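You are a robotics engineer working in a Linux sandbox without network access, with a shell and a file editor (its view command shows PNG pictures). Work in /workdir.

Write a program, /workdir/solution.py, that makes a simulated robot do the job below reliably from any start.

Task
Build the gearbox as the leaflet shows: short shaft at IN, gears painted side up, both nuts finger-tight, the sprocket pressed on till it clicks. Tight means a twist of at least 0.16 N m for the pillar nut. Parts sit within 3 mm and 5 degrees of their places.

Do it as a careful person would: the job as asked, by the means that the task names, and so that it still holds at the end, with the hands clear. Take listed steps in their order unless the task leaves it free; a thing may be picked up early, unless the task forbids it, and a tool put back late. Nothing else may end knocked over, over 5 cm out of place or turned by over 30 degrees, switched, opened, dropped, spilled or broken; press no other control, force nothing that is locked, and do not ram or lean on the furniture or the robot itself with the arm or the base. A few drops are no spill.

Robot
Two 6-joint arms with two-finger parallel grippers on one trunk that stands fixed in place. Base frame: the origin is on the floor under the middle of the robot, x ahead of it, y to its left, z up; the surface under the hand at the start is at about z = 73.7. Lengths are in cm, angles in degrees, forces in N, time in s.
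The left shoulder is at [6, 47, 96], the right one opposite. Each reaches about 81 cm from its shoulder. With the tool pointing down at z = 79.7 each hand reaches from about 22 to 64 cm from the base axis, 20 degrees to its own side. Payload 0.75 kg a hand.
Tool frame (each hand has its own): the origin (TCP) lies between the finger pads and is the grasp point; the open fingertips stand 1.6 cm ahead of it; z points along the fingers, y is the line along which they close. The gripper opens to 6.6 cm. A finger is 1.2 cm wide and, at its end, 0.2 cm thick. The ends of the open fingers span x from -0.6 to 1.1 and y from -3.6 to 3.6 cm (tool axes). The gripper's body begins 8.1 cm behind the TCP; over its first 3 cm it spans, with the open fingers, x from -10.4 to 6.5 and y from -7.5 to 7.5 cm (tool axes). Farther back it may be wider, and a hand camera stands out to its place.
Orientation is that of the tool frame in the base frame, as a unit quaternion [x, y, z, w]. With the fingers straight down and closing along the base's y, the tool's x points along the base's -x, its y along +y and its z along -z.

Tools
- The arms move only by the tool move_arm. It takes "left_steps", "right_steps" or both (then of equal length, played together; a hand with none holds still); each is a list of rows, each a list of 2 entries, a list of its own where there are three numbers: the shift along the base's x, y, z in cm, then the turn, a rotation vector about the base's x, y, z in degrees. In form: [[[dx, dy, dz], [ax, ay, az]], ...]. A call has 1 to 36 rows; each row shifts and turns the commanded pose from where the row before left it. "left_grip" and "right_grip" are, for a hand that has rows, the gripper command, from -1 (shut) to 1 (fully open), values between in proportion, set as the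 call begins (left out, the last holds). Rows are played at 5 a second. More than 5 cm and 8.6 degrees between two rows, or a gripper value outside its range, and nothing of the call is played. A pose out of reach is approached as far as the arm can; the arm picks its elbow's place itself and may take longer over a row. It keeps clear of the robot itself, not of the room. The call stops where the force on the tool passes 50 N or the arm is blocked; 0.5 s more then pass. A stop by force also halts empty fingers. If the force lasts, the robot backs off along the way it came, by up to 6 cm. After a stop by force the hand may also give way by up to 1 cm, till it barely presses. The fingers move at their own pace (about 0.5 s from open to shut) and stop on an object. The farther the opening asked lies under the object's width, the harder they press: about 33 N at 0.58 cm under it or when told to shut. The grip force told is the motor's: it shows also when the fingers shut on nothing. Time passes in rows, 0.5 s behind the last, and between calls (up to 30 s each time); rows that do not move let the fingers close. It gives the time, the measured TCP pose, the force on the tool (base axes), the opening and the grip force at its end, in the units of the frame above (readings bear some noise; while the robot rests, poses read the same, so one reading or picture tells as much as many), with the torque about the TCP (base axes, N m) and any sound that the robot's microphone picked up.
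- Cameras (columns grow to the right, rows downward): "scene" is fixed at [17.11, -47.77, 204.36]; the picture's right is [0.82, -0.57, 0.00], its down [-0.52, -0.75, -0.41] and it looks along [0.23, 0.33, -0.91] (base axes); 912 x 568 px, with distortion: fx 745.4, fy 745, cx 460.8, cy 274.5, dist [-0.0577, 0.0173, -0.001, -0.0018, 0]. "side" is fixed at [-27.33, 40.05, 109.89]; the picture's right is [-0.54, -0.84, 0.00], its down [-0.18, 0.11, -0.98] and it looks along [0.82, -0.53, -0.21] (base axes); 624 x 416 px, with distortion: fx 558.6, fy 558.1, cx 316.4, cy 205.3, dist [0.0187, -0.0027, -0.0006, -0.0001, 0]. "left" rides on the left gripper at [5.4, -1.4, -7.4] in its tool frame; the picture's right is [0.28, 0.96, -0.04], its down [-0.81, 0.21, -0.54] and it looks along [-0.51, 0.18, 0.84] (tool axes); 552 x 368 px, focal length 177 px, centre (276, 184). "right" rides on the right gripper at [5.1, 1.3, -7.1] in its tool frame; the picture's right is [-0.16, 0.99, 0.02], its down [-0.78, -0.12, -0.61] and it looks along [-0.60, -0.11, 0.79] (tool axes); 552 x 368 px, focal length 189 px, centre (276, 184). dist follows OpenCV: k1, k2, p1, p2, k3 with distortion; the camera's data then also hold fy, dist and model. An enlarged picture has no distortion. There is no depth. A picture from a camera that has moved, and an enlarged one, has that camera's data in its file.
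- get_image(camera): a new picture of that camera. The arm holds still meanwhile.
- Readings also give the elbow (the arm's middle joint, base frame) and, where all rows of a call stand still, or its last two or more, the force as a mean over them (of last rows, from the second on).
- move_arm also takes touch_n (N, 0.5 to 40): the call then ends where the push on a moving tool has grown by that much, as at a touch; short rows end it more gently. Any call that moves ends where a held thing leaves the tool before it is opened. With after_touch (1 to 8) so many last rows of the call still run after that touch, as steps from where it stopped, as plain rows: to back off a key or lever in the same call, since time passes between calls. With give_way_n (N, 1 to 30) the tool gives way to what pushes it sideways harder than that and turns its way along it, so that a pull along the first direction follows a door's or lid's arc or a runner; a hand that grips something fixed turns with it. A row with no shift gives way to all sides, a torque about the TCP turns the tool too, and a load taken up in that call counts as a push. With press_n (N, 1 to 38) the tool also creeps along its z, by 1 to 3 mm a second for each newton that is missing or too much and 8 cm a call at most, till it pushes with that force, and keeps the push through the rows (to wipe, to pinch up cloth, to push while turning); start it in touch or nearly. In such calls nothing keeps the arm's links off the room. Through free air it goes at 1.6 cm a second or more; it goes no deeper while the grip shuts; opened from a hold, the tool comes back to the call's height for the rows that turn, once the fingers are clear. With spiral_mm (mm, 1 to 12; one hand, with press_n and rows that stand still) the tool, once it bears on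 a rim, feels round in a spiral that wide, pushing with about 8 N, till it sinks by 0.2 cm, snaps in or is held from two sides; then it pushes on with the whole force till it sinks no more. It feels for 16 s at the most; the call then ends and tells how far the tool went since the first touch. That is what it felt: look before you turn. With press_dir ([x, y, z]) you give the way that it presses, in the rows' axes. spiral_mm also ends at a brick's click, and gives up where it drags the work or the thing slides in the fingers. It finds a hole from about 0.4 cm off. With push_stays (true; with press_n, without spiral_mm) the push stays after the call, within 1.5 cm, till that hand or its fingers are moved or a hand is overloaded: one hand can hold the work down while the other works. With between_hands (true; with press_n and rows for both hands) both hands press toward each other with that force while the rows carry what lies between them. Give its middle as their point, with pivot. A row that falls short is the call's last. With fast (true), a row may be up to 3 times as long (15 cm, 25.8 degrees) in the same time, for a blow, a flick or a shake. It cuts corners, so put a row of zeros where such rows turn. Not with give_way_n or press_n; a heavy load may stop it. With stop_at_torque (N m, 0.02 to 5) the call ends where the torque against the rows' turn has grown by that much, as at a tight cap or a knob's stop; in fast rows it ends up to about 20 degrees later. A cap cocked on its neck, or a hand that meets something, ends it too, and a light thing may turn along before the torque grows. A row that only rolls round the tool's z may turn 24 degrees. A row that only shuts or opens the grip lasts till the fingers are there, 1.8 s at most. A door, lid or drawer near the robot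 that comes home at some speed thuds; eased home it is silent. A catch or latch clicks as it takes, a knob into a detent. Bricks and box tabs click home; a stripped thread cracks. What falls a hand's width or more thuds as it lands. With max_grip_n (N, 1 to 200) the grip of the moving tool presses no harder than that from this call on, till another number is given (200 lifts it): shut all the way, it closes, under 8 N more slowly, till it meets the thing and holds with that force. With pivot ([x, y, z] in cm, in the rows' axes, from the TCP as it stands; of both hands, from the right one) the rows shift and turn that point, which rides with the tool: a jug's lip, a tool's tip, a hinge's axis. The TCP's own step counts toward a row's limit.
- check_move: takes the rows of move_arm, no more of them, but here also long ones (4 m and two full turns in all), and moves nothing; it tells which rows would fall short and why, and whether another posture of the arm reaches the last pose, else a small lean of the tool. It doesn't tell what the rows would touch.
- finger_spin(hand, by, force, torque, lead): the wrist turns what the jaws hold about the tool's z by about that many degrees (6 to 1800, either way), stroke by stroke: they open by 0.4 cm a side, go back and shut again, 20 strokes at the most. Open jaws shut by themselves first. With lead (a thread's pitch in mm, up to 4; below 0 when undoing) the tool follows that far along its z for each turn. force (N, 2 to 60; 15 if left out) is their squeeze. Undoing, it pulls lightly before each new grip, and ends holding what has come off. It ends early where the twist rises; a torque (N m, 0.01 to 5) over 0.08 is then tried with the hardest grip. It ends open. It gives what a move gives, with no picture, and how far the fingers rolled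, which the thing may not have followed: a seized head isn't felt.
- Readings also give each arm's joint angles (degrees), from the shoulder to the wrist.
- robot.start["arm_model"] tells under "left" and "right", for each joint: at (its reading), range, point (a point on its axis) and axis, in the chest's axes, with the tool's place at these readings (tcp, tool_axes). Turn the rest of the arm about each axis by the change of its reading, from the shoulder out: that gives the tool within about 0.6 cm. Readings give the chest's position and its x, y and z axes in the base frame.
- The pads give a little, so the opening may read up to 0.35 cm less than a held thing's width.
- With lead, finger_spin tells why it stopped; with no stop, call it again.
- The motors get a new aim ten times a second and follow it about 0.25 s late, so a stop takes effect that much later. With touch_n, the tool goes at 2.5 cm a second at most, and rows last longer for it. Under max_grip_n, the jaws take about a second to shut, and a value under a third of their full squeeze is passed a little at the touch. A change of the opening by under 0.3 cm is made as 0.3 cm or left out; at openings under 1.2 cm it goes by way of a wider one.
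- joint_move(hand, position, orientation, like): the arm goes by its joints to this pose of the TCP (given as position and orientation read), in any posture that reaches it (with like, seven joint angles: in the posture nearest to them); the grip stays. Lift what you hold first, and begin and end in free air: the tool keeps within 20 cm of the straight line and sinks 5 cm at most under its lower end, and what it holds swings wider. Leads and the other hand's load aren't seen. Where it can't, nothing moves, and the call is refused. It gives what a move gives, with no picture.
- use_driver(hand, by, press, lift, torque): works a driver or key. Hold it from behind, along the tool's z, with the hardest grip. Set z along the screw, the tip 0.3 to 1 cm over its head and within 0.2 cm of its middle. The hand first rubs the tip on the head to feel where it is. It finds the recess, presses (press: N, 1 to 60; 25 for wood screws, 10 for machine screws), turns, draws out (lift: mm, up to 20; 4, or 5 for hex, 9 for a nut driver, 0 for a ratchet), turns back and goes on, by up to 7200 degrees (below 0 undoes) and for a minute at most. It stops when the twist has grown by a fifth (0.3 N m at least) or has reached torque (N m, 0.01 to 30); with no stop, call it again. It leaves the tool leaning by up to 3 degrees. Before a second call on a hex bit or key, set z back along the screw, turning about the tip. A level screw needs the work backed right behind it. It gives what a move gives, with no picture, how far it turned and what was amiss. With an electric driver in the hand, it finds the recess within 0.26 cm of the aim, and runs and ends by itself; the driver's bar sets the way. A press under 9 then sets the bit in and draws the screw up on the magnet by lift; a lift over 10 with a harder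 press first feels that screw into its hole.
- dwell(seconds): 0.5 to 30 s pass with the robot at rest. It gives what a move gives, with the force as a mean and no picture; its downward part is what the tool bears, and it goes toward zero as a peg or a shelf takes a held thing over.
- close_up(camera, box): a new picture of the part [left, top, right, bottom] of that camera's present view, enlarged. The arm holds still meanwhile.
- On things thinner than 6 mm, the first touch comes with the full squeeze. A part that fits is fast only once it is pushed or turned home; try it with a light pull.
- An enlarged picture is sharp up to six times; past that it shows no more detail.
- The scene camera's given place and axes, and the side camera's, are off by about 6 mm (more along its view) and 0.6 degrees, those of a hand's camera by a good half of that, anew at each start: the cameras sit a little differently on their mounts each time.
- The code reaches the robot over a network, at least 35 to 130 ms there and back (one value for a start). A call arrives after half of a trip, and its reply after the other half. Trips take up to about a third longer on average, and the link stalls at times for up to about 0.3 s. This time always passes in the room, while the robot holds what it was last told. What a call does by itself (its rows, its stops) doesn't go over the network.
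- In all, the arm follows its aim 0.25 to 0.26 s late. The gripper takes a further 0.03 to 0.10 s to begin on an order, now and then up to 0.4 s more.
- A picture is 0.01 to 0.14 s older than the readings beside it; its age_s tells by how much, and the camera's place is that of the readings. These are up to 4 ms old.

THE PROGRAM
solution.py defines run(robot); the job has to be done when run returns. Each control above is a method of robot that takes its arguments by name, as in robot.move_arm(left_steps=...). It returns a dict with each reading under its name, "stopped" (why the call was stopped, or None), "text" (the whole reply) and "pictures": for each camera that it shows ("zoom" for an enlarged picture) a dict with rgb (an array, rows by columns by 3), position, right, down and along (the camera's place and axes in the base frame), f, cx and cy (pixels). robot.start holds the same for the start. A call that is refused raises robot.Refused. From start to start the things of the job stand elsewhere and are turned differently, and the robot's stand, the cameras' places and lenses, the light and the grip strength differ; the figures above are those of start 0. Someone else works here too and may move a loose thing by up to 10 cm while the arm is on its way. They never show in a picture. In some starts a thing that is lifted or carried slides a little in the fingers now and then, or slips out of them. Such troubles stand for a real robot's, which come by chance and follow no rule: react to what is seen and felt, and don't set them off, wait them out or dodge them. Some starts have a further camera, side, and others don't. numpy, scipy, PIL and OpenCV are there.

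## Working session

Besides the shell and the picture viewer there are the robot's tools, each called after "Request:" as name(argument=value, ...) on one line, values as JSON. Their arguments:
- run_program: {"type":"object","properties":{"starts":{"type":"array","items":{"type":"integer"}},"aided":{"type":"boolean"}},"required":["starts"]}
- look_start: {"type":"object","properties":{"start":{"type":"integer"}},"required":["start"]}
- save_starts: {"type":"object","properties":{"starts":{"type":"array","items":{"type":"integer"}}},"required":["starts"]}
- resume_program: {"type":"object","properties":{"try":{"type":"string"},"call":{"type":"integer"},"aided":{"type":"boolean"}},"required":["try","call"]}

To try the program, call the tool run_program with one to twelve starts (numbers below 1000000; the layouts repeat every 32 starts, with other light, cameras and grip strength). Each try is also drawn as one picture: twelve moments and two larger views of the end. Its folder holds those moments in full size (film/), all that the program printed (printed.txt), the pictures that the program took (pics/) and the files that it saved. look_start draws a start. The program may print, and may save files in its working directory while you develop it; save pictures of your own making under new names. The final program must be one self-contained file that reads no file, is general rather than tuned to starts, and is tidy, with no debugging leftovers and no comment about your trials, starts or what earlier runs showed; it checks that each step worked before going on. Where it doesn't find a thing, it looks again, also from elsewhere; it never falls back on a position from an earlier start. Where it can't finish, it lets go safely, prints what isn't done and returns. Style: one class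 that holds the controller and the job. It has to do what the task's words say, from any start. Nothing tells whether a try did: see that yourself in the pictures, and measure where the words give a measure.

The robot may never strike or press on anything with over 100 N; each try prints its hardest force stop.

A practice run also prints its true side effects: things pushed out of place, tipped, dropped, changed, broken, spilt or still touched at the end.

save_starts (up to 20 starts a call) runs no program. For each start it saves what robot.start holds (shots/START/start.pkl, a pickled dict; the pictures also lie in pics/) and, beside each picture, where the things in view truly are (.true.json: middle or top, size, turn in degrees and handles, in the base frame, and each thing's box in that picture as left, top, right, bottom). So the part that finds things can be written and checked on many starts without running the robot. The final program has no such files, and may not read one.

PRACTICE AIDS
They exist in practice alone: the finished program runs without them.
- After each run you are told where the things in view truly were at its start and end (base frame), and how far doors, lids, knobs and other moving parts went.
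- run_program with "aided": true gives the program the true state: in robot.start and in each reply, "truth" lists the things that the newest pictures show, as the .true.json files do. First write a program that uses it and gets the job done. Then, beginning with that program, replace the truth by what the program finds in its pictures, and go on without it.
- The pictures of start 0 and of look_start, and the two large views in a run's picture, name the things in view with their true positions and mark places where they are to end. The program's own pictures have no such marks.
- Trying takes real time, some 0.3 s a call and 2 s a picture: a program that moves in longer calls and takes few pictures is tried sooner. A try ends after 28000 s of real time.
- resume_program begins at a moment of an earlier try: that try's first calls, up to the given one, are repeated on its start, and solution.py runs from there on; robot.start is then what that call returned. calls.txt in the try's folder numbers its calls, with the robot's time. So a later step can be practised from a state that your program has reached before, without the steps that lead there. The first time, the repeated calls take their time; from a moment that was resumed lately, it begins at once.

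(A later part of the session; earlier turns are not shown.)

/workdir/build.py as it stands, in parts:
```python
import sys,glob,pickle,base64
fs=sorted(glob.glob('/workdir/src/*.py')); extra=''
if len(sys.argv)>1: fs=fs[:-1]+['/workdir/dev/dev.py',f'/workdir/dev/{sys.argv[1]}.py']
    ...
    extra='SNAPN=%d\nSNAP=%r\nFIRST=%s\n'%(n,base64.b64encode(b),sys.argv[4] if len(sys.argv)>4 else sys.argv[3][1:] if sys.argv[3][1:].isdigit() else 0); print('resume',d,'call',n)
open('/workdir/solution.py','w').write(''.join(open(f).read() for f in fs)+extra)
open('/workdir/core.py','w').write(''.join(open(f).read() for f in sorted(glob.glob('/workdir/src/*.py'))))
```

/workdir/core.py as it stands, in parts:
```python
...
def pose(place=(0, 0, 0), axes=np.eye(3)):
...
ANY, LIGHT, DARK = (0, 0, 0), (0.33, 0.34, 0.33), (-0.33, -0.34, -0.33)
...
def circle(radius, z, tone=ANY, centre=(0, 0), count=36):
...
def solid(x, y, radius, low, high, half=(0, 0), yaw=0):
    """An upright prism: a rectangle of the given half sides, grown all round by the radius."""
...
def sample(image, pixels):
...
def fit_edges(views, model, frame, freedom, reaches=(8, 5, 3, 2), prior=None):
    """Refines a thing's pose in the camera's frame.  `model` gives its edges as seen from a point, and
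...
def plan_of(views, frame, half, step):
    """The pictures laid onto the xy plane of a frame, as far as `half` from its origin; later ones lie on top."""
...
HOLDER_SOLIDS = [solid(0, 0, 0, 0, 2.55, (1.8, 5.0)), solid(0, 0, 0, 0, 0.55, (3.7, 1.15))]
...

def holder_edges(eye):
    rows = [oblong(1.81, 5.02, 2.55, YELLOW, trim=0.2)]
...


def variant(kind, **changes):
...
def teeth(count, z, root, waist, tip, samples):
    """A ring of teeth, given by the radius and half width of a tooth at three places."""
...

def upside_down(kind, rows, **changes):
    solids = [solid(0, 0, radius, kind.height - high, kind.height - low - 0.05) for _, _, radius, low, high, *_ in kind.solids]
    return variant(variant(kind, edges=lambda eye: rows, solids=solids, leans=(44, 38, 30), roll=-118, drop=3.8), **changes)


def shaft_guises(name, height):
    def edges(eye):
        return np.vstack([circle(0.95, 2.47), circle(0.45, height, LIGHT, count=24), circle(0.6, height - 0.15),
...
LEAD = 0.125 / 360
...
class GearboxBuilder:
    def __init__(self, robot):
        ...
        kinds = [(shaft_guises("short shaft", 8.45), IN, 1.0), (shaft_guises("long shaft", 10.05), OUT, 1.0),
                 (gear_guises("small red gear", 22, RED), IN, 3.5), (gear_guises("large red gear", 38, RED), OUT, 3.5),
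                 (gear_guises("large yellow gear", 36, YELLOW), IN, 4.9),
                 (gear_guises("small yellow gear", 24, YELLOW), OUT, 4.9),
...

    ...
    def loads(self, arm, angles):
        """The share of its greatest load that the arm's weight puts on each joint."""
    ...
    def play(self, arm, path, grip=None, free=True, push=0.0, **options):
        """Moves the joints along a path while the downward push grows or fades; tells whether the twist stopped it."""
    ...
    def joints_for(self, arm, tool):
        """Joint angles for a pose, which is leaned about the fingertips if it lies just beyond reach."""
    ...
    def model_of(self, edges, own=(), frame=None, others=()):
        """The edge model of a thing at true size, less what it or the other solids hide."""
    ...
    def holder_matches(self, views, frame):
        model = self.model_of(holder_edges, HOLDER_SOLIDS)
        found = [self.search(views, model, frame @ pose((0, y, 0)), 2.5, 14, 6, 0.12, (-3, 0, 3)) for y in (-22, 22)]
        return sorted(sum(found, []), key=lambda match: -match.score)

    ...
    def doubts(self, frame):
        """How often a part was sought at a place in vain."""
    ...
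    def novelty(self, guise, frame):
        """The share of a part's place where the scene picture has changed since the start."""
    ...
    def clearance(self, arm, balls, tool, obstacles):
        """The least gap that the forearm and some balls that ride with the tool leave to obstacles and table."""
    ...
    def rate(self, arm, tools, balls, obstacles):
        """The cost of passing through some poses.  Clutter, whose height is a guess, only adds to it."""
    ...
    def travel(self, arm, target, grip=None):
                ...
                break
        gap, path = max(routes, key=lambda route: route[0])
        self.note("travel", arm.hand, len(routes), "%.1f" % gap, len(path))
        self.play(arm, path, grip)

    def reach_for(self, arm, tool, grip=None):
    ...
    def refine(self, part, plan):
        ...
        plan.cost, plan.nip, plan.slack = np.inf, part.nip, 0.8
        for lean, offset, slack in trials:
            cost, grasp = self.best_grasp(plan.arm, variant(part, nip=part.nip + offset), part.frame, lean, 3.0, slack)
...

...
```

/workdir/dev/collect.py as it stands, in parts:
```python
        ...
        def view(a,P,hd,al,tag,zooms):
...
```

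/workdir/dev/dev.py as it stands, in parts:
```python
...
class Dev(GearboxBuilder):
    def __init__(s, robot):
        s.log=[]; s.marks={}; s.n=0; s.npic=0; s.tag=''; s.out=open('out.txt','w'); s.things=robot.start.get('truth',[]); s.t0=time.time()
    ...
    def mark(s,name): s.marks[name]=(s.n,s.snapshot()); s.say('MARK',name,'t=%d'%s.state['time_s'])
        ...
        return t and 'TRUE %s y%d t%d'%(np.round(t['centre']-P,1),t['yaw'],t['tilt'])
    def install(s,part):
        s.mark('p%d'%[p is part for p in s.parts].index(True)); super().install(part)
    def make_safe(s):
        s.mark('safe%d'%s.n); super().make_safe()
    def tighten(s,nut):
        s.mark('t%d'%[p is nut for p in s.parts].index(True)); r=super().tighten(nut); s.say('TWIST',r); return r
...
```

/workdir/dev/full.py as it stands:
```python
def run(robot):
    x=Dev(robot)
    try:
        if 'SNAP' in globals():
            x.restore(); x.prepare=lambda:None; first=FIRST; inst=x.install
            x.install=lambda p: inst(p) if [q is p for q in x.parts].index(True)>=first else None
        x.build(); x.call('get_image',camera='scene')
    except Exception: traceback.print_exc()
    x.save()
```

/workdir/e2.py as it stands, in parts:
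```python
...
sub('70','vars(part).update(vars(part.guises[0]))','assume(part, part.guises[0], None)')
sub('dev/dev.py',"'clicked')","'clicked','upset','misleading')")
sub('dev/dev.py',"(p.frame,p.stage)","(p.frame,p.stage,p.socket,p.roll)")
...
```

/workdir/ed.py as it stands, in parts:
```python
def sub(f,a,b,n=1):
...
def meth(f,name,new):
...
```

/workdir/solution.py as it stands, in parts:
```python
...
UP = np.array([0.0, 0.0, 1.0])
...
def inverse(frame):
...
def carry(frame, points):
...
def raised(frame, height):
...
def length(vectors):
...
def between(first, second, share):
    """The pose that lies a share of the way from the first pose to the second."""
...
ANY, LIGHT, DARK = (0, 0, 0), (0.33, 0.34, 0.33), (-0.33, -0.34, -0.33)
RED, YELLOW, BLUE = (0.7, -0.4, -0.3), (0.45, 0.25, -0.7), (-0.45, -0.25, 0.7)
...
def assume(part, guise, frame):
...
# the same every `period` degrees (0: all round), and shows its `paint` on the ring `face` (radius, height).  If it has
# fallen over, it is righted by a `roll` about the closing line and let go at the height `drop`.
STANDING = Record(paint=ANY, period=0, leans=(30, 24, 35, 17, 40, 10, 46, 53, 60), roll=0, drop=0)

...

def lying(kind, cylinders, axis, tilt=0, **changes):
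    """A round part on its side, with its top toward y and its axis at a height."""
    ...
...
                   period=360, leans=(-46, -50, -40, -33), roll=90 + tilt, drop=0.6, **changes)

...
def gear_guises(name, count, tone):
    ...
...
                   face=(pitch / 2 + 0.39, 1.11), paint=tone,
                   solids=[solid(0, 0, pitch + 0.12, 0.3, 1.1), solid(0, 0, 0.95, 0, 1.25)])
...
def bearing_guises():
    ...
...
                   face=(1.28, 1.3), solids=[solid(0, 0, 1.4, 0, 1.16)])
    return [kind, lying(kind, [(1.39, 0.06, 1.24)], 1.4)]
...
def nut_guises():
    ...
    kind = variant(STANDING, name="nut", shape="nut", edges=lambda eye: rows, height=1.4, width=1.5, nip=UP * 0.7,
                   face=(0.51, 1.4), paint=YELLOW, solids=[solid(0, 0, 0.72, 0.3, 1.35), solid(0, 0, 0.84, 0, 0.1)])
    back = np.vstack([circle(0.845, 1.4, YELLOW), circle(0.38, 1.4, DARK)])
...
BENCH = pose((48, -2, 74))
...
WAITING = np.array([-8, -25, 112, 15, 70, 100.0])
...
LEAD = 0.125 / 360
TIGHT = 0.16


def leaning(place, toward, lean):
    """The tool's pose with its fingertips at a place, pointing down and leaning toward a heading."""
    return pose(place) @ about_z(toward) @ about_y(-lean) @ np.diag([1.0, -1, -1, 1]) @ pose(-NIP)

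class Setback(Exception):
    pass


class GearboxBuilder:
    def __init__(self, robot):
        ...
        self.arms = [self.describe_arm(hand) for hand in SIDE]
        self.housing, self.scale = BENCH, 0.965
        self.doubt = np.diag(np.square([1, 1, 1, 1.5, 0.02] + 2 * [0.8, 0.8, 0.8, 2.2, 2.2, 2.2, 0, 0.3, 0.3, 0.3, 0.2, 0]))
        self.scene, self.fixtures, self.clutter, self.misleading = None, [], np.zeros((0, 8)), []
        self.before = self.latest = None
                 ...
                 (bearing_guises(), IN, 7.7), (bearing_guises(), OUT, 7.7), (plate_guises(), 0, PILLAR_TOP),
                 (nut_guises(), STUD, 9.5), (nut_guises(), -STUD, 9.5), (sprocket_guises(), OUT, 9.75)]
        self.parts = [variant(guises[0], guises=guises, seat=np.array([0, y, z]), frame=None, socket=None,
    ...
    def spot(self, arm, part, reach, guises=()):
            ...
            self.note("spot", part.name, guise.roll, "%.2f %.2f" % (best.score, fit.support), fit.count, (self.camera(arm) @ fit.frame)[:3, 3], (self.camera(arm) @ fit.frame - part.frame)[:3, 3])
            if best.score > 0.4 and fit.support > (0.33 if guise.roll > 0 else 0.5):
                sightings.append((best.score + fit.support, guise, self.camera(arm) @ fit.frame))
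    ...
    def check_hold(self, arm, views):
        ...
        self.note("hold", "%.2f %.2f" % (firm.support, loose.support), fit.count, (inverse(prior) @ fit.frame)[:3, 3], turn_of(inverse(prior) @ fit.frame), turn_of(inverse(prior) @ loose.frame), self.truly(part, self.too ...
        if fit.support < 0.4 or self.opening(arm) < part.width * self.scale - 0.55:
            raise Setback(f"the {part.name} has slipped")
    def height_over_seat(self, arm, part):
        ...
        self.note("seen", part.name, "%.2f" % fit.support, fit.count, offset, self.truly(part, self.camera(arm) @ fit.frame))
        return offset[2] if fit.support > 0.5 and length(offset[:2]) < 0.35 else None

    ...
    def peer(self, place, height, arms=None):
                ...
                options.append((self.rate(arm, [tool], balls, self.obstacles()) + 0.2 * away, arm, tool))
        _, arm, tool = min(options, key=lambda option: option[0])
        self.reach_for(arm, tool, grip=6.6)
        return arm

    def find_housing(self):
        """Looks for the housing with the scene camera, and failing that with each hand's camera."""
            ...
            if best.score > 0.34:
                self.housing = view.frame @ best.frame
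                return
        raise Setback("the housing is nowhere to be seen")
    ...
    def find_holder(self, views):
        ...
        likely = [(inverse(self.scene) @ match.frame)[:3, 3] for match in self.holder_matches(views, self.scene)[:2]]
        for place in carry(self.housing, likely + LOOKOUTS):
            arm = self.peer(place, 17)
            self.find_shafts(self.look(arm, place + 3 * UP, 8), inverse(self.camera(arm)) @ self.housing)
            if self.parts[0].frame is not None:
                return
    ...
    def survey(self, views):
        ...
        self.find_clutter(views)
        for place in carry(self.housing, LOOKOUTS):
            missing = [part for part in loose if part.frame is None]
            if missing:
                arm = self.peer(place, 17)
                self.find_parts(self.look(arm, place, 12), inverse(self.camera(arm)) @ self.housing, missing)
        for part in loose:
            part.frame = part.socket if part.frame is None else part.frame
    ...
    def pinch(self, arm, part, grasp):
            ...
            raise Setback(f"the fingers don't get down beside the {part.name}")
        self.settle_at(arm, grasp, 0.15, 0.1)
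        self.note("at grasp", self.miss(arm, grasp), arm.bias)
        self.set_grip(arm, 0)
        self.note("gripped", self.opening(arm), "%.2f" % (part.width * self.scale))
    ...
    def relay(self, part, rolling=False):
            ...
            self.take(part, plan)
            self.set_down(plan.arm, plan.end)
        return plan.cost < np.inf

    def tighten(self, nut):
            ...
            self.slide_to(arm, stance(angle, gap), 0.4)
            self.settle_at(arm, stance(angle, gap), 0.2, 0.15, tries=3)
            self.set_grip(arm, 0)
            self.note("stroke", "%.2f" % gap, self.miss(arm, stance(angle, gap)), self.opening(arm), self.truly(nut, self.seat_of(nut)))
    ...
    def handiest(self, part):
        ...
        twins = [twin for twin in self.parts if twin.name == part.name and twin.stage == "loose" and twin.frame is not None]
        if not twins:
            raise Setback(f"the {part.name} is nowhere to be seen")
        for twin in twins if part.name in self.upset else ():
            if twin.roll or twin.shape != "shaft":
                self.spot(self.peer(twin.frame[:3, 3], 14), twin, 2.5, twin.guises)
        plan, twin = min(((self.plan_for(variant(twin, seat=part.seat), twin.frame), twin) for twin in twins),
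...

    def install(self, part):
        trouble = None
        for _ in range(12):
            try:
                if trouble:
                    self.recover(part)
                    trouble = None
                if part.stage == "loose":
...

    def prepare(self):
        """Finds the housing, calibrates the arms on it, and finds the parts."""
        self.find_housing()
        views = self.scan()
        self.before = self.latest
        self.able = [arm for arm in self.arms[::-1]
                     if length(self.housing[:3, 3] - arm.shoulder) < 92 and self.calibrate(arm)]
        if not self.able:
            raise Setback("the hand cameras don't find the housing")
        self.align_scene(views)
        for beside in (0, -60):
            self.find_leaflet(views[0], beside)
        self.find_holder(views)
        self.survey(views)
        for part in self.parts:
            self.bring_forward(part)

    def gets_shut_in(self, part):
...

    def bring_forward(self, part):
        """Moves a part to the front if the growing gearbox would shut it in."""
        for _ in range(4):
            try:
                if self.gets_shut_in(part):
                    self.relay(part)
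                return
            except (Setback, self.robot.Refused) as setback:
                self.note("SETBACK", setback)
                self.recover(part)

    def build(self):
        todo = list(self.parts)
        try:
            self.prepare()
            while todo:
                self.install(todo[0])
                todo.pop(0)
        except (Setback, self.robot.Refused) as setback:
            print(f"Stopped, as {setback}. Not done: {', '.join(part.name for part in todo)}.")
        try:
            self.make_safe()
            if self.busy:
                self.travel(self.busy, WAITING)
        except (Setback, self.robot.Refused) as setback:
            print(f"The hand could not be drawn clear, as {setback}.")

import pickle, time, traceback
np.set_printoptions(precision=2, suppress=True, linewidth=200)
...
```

```bash
cd /workdir && cp -r src tmp/src_v5 && cat > e5.py <<'E'
from ed import *
# thresholds per kind
sub('30','''# fallen over, it is righted by a `roll` about the closing line and let go at the height `drop`.
STANDING = Record(paint=ANY, period=0,''','''# fallen over, it is righted by a `roll` about the closing line and let go at the height `drop`.  It counts as seen
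# once the share `proof` of its edges is found.
STANDING = Record(paint=ANY, period=0, proof=0.4,''')
sub('30','roll=90 + tilt, drop=0.6, **changes)','roll=90 + tilt, proof=0.3)')
sub('30','axis, tilt=0, **changes)','axis, tilt=0)')
sub('30','1.11), paint=tone,','1.11), paint=tone, proof=0.7,')
sub('30','face=(1.28, 1.3),','face=(1.28, 1.3), proof=0.5,')
sub('30','paint=YELLOW, solids','paint=YELLOW, proof=0.45, solids')
sub('45','(0.33 if guise.roll > 0 else 0.5)','guise.proof')
sub('45','if fit.support < 0.4 or','if fit.support < 0.8 * part.proof or')
sub('45','if fit.support > 0.5 and length','if fit.support > part.proof and length')
sub('40','OUT, 9.75)','OUT, 9.85)')
sub('40','''class Setback(Exception):
    pass


''','')
sub('40','''TIGHT = 0.16
''','''TIGHT = 0.16
# How far off the housing's place and turn, the kit's scale, and each arm's joint zeros and flex may be at first.
FIRST_DOUBT = np.diag(np.square([1, 1, 1, 1.5, 0.02] + 2 * [0.8, 0.8, 0.8, 2.2, 2.2, 2.2, 0, 0.3, 0.3, 0.3, 0.2, 0]))
Setback = RuntimeError
''')
sub('40','''        self.housing, self.scale = BENCH, 0.965
        self.doubt = np.diag(np.square([1, 1, 1, 1.5, 0.02] + 2 * [0.8, 0.8, 0.8, 2.2, 2.2, 2.2, 0, 0.3, 0.3, 0.3, 0.2, 0]))
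''','''        self.mishaps = (Setback, robot.Refused, ValueError)
        self.housing, self.scale, self.doubt = BENCH, 0.965, FIRST_DOUBT
''')
sub('47','''                self.housing = view.frame @ best.frame
''','''                self.housing, self.doubt = view.frame @ best.frame, FIRST_DOUBT
''')
sub('47','''        _, arm, tool = min(options, key=lambda option: option[0])
''','''        cost, arm, tool = min(options, key=lambda option: option[0])
        if cost == np.inf:
            raise Setback("no hand camera gets over the place")
''')
sub('47','''        for place in carry(self.housing, likely + LOOKOUTS):
            arm = self.peer(place, 17)
            self.find_shafts(self.look(arm, place + 3 * UP, 8), inverse(self.camera(arm)) @ self.housing)
''','''        for views, frame in self.tour(likely + LOOKOUTS, 8):
            self.find_shafts(views, frame)
''')
sub('47','''        for place in carry(self.housing, LOOKOUTS):
            missing = [part for part in loose if part.frame is None]
            if missing:
                arm = self.peer(place, 17)
                self.find_parts(self.look(arm, place, 12), inverse(self.camera(arm)) @ self.housing, missing)
''','''        tour = self.tour(LOOKOUTS, 12)
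        while any(part.frame is None for part in loose) and (sight := next(tour, None)):
            self.find_parts(*sight, [part for part in loose if part.frame is None])
''')
sub('47','''    def find_housing(''','''    def tour(self, places, radius):
        """Yields a hand camera's pictures of places around the housing, each with the housing's pose in its frame."""
        for place in carry(self.housing, places):
            try:
                arm = self.peer(place, 17)
            except self.mishaps:
                continue
            yield self.look(arm, place + 3 * UP, radius), inverse(self.camera(arm)) @ self.housing

    def find_housing(''')
sub('60','''            self.set_down(plan.arm, plan.end)
''','''            self.set_down(plan.arm, plan.end)
            part.frame = raised(plan.end, self.housing[2, 3] - plan.end[2, 3])
''')
sub('70','''        if not twins:
''','''        if not twins:
            self.misleading = []
''')
sub('70','twin, 2.5, twin.guises)','twin, 3.0, twin.guises)')
sub('70','''            self.spot(self.peer(twin.frame[:3, 3], 14), twin, 3.0, twin.guises)''','''            self.spot(self.peer(twin.frame[:3, 3], 14), twin, 3.0, twin.guises)''')
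sub('60','''        self.settle_at(arm, grasp, 0.15, 0.1)
''','''        self.settle_at(arm, grasp, 0.15, 0.1)
        self.settle_at(arm, grasp, 0.3, 0.3, tries=3)
''')
sub('60','''0.2, 0.15, tries=3)
''','''0.2, 0.15, tries=2)
            self.settle_at(arm, stance(angle, gap), 0.3, 0.3)
''')
meth('70','install','''
    def install(self, part):
        """Takes a part one step further; tells whether it is done."""
        if part.stage == "loose":
            self.bring(part)
        return part.stage == "fitted" and self.secure(part)
''')
meth('70','recover','''
    def recover(self, parts):
        """Finds out how things stand after a setback.  A part that was lost from sight may be on its seat."""
        self.make_safe()
        for part in parts:
            self.upset.add(part.name)
            if part.frame is None:
                assume(part, part.guises[0], None)
                self.inspect(part)
            if part.stage == "loose":
                self.survey(self.scan())

    def persist(self, step, *parts, tries=14):
        """Repeats a step until it tells that it is done, and recovers from setbacks in between."""
        trouble = None
        for _ in range(tries):
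            try:
                if trouble:
                    self.recover(parts)
                    trouble = None
                if step(*parts):
                    return
            except self.mishaps as mishap:
                trouble = mishap
                self.note("SETBACK", mishap, None if isinstance(mishap, Setback) else __import__("traceback").format_exc())
        raise Setback(trouble or "a part won't go home")
''')
meth('70','prepare','''
    def prepare(self):
        """Finds the housing, calibrates the arms on it, and finds the parts."""
        self.find_housing()
        views = self.scan()
        self.before, self.fixtures = self.latest, []
        self.able = [arm for arm in self.arms[::-1]
                     if length(self.housing[:3, 3] - arm.shoulder) < 92 and self.calibrate(arm)]
        if not self.able:
            raise Setback("the hand cameras don't find the housing")
        self.align_scene(views)
        for beside in (0, -60):
            self.find_leaflet(views[0], beside)
        self.find_holder(views)
        self.survey(views)
        return True
''')
meth('70','bring_forward','''
    def bring_forward(self, part):
        """Moves a part to the front if the growing gearbox would shut it in."""
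        if len(part.misses) < 5 and self.gets_shut_in(part):
            self.relay(part)
        return True

    def stand_clear(self):
        self.make_safe()
        if self.busy:
            self.travel(self.busy, WAITING)
        return True
''')
meth('70','build','''
    def build(self):
        todo = list(self.parts)
        try:
            self.persist(self.prepare, tries=3)
            for part in self.parts:
                self.persist(self.bring_forward, part)
            while todo:
                self.persist(self.install, todo[0])
                todo.pop(0)
        except Setback as setback:
            print(f"Stopped, as {setback}. Not done: {', '.join(part.name for part in todo)}.")
        try:
            self.persist(self.stand_clear, tries=3)
        except Setback as setback:
            print(f"The hand could not be drawn clear, as {setback}.")
''')
sub('99','\ndef run','\n\ndef run')
sub('dev/dev.py','''    def install(s,part):
        s.mark('p%d'%[p is part for p in s.parts].index(True)); super().install(part)
''','''    def install(s,part):
        m='p%d'%[p is part for p in s.parts].index(True)
        if m not in s.marks: s.mark(m)
        return super().install(part)
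''')
sub('dev/full.py','x.prepare=lambda:None','x.prepare=lambda:True; x.bring_forward=lambda p:True')
sub('dev/full.py','>=first else None','>=first else True')
E
python3 e5.py && cat > final.py <<'E'
import glob,re,ast,sys
s=''.join(open(f).read() for f in sorted(glob.glob('/workdir/src/*.py')))
s=re.sub(r'^ *else:\n *self\.note\(.*\n','',s,flags=re.M); s=re.sub(r'^ *self\.note\(.*\n','',s,flags=re.M)
s=re.sub(r'    def (note|truly)\(.*\n +pass\n\n','',s); s=re.sub(r'\n{4,}','\n\n\n',s)
t=ast.parse(s); open('/workdir/solution.py','w').write(s)
for n,l in enumerate(s.split('\n')):
    if len(l)>120 or l!=l.rstrip(): print(len(l),l)
W=re.findall(r'\w+',s)
for n in ast.walk(t):
    if isinstance(n,ast.FunctionDef):
        if W.count(n.name)<2 and n.name not in('run','__init__'): print('unused',n.name)
        N=[x for x in ast.walk(n) if isinstance(x,ast.Name)]; u={x.id for x in N if isinstance(x.ctx,ast.Store)}|{a.arg for a in n.args.args}; u-={x.id for x in N if isinstance(x.ctx,ast.Load)}|{'_'}
        if u: print(n.name,'unused',u)
print([w for w in set(W) if w.isupper() and len(w)>2 and W.count(w)<2],len(s.split('\n')),'lines')
E
python3 final.py
```

```text
141     return variant(kind, edges=edges, height=axis, nip=carry(rest, kind.nip) - UP * 0.25, face=(0.4, 1.5 * axis), paint=paint, solids=[body],
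127     solids = [solid(0, 0, radius, kind.height - high, kind.height - low - 0.05) for _, _, radius, low, high, *_ in kind.solids]
124     return variant(variant(kind, edges=lambda eye: rows, solids=solids, leans=(44, 38, 30), roll=-118, drop=3.8), **changes)
121     kind = variant(STANDING, name=name, shape="gear", edges=lambda eye: rows, height=1.4, width=2 * pitch, nip=UP * 0.55,
124     back = [circle(0.722, 1.4, DARK), teeth(count, 1.4, (pitch - 0.12, 0.15), (pitch + 0.1, 0.06), (pitch + 0.13, 0.04), 1)]
122     kind = variant(STANDING, name="bearing", shape="bearing", edges=lambda eye: rows, height=1.3, width=2.8, nip=UP * 0.5,
128                    face=(0.51, 1.4), paint=YELLOW, proof=0.45, solids=[solid(0, 0, 0.72, 0.3, 1.35), solid(0, 0, 0.84, 0, 0.1)])
122     rows = np.vstack([circle(0.72, 1.5, DARK, count=20), circle(1.171, 1.5, LIGHT, count=28), teeth(14, 0.48, *tooth, 2)])
125     kind = variant(STANDING, name="sprocket", shape="sprocket", edges=lambda eye: rows, height=1.5, width=2.5, nip=UP * 0.85,
123                  (gear_guises("small blue gear", 25, BLUE), IN, 6.3), (gear_guises("large blue gear", 35, BLUE), OUT, 6.3),
121         return loads * [0, 1.43, 0.7, 0.4, 0.24, 0], np.array([0.27, 0.2 + 0.67 * abs(loads[1]), 0.35, 0.17, 0.12, 0.25])
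123                    if part.stage in stages and part.frame is not None and (skip is None or part.guises is not skip.guises)]
127         fit = fit_edges(views, self.model_of(holder_edges, HOLDER_SOLIDS), best.frame, [1, 1, 0.2, 0.001, 0.001, 3], (4, 3, 2))
122         before, latest = (sample(view.image, pixels) / view.image[::8, ::8].mean() for view in (self.before, self.latest))
124             fine, coarse = (plan_of(views, frame @ pose((x, y, 1.2)), half, step) for half, step in ((11, 0.08), (17, 0.2)))
124                     trust = 0.75 ** self.doubts(place) * (min(1, 1.4 * self.novelty(guise, place)) if guise.roll > 0 else 1)
129             if part and room > 0.6 and sighting.score > (0.6 if guise.shape in ("gear", "bearing") and not guise.roll else 0.46):
127             cost += weight * np.clip(0.5 - self.clearance(arm, balls, tools[0], self.clutter + solid(0, 0, 0, 0, extra)), 0, 2)
122         trials = [(plan.lean, 0 * UP, 1.2)] + [(plan.lean + change, 0.3 * offset, 0.8) for offset in (0 * UP, UP, outward)
126                 runs, count = ndimage.label([self.rate(arm, [tool, raised(tool, 2)], balls, obstacles) < 4 for tool in tools])
125         shifts = [turn([0, 0, 450 * share])[:, 0] * wiggle * (share < 1) - UP * 0.3 * share * (push > 0) for share in shares]
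124             if (self.clicked if part.shape == "sprocket" else home) or length(self.state[arm.hand + "_contact_force"]) > 43:
142             return self.play(arm, [self.joints_for(arm, stance(angle, height - LEAD * max(angle - start, 0))) for angle in angles], **options)
124         twins = [twin for twin in self.parts if twin.name == part.name and twin.stage == "loose" and twin.frame is not None]
holder_edges unused {'eye'}
travel unused {'gap'}
['INTER_LINEAR', 'BORDER_REPLICATE', 'COLOR_RGB2HSV'] 1643 lines
```

```bash
cd /workdir && cat > e6.py <<'E'
from ed import *
sub('30','''nip=carry(rest, kind.nip) - UP * 0.25, face=(0.4, 1.5 * axis), paint=paint, solids=[body],
                   period=360,''','''nip=carry(rest, kind.nip) - UP * 0.25, face=(0.4, 1.5 * axis),
                   paint=paint, solids=[body], period=360,''')
meth('30','upside_down','''
def upside_down(kind, rows, **changes):
    solids = [solid(0, 0, radius, kind.height - high, kind.height - low - 0.05)
              for _, _, radius, low, high, *_ in kind.solids]
    kind = variant(kind, edges=lambda eye: rows, solids=solids, leans=(44, 38, 30), roll=-118, drop=3.8)
    return variant(kind, **changes)
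''')
sub('30','''width=2 * pitch, nip=UP * 0.55,
                   face''','''width=2 * pitch,
                   nip=UP * 0.55, face''')
sub('30','''    back = [circle(0.722, 1.4, DARK), teeth(count, 1.4, (pitch - 0.12, 0.15), (pitch + 0.1, 0.06), (pitch + 0.13, 0.04), 1)]
    return [kind, upside_down(kind, np.vstack(back),''','''    tooth = (pitch - 0.12, 0.15), (pitch + 0.1, 0.06), (pitch + 0.13, 0.04)
    back = np.vstack([circle(0.722, 1.4, DARK), teeth(count, 1.4, *tooth, 1)])
    return [kind, upside_down(kind, back,''')
sub('30','''width=2.8, nip=UP * 0.5,
                   face''','''width=2.8,
                   nip=UP * 0.5, face''')
sub('30','proof=0.45, solids','proof=0.45,\n                   solids')
sub('30','count=28), teeth(14','count=28),\n                      teeth(14')
sub('30','''width=2.5, nip=UP * 0.85,
                   period=360 / 14, face=(1.45, 0.5), solids''','''width=2.5,
                   nip=UP * 0.85, period=360 / 14, face=(1.45, 0.5),
                   solids''')
sub('40','IN, 3.5), (gear','IN, 3.5),\n                 (gear')
sub('40','IN, 6.3), (gear','IN, 6.3),\n                 (gear')
sub('40','''        return loads * [0, 1.43, 0.7, 0.4, 0.24, 0], np.array([0.27, 0.2 + 0.67 * abs(loads[1]), 0.35, 0.17, 0.12, 0.25])
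''','''        band = np.array([0.27, 0.2 + 0.67 * abs(loads[1]), 0.35, 0.17, 0.12, 0.25])
        return loads * [0, 1.43, 0.7, 0.4, 0.24, 0], band
''')
sub('45','''                   if part.stage in stages and part.frame is not None and (skip''','''                   if part.stage in stages and part.frame is not None
                   and (skip''')
sub('47','''        fit = fit_edges(views, self.model_of(holder_edges, HOLDER_SOLIDS), best''','''        model = self.model_of(holder_edges, HOLDER_SOLIDS)
        fit = fit_edges(views, model, best''')
sub('47','''        before, latest = (sample(view.image, pixels) / view.image[::8, ::8].mean() for view in (self.before, self.latest))
        return np.mean(length(latest - before) > 0.14)''','''        then, now = (sample(view.image, pixels) / view.image[::8, ::8].mean() for view in (self.before, self.latest))
        return np.mean(length(now - then) > 0.14)''')
sub('47','''            fine, coarse = (plan_of(views, frame @ pose((x, y, 1.2)), half, step) for half, step in ((11, 0.08), (17, 0.2)))
''','''            tile = frame @ pose((x, y, 1.2))
            fine, coarse = plan_of(views, tile, 11, 0.08), plan_of(views, tile, 17, 0.2)
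''')
sub('47','''                    trust = 0.75 ** self.doubts(place) * (min(1, 1.4 * self.novelty(guise, place)) if guise.roll > 0 else 1)
                    sightings.append(Record(score=match.score * trust, guise=guise, frame=place))
''','''                    score = match.score * 0.75 ** self.doubts(place)
                    score *= min(1, 1.4 * self.novelty(guise, place)) if guise.roll > 0 else 1
                    if score > (0.6 if guise.shape in ("gear", "bearing") and not guise.roll else 0.46):
                        sightings.append(Record(score=score, guise=guise, frame=place))
''')
sub('47',' and sighting.score > (0.6 if guise.shape in ("gear", "bearing") and not guise.roll else 0.46)','')
sub('50','''            cost += weight * np.clip(0.5 - self.clearance(arm, balls, tools[0], self.clutter + solid(0, 0, 0, 0, extra)), 0, 2)
''','''            room = self.clearance(arm, balls, tools[0], self.clutter + solid(0, 0, 0, 0, extra))
            cost += weight * np.clip(0.5 - room, 0, 2)
''')
sub('50','''        trials = [(plan.lean, 0 * UP, 1.2)] + [(plan.lean + change, 0.3 * offset, 0.8) for offset in (0 * UP, UP, outward)
                                               for change in (0, -1, 1, -2, 2, -3, 3, -4, 4)]
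''','''        trials = [(plan.lean + change, 0.3 * offset, 0.8)
                  for offset in (0 * UP, UP, outward) for change in (0, -1, 1, -2, 2, -3, 3, -4, 4)]
''')
sub('50','slack in trials:','slack in [(plan.lean, 0 * UP, 1.2)] + trials:')
sub('50','''                runs, count = ndimage.label([self.rate(arm, [tool, raised(tool, 2)], balls, obstacles) < 4 for tool in tools])
''','''                costs = np.array([self.rate(arm, [tool, raised(tool, 2)], balls, obstacles) for tool in tools])
                runs, count = ndimage.label(costs < 4)
''')
sub('50','''        gap, path = max(routes, key=lambda route: route[0])
        self.note("travel", arm.hand, len(routes), "%.1f" % gap, len(path))
        self.play(arm, path, grip)
''','''        self.note("travel", arm.hand, len(routes), "%.1f" % max(route[0] for route in routes))
        self.play(arm, max(routes, key=lambda route: route[0])[1], grip)
''')
sub('60',' * (push > 0) for share in shares]',' * (push > 0)\n                  for share in shares]')
sub('60','''            if (self.clicked if part.shape == "sprocket" else home) or length(self.state[arm.hand + "_contact_force"]) > 43:
''','''            force = length(self.state[arm.hand + "_contact_force"])
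            if (self.clicked if part.shape == "sprocket" else home) or force > 43:
''')
sub('60','''            return self.play(arm, [self.joints_for(arm, stance(angle, height - LEAD * max(angle - start, 0))) for angle in angles], **options)
''','''            tools = [stance(angle, height - LEAD * max(angle - start, 0)) for angle in angles]
            return self.play(arm, [self.joints_for(arm, tool) for tool in tools], **options)
''')
sub('70','for twin in self.parts if twin.name','for twin in self.parts\n                 if twin.name')
sub('30','def holder_edges(eye)','def holder_edges(_)')
E
python3 e6.py && python3 final.py && python3 build.py full
```

```text
['COLOR_RGB2HSV', 'INTER_LINEAR', 'BORDER_REPLICATE'] 1662 lines
```

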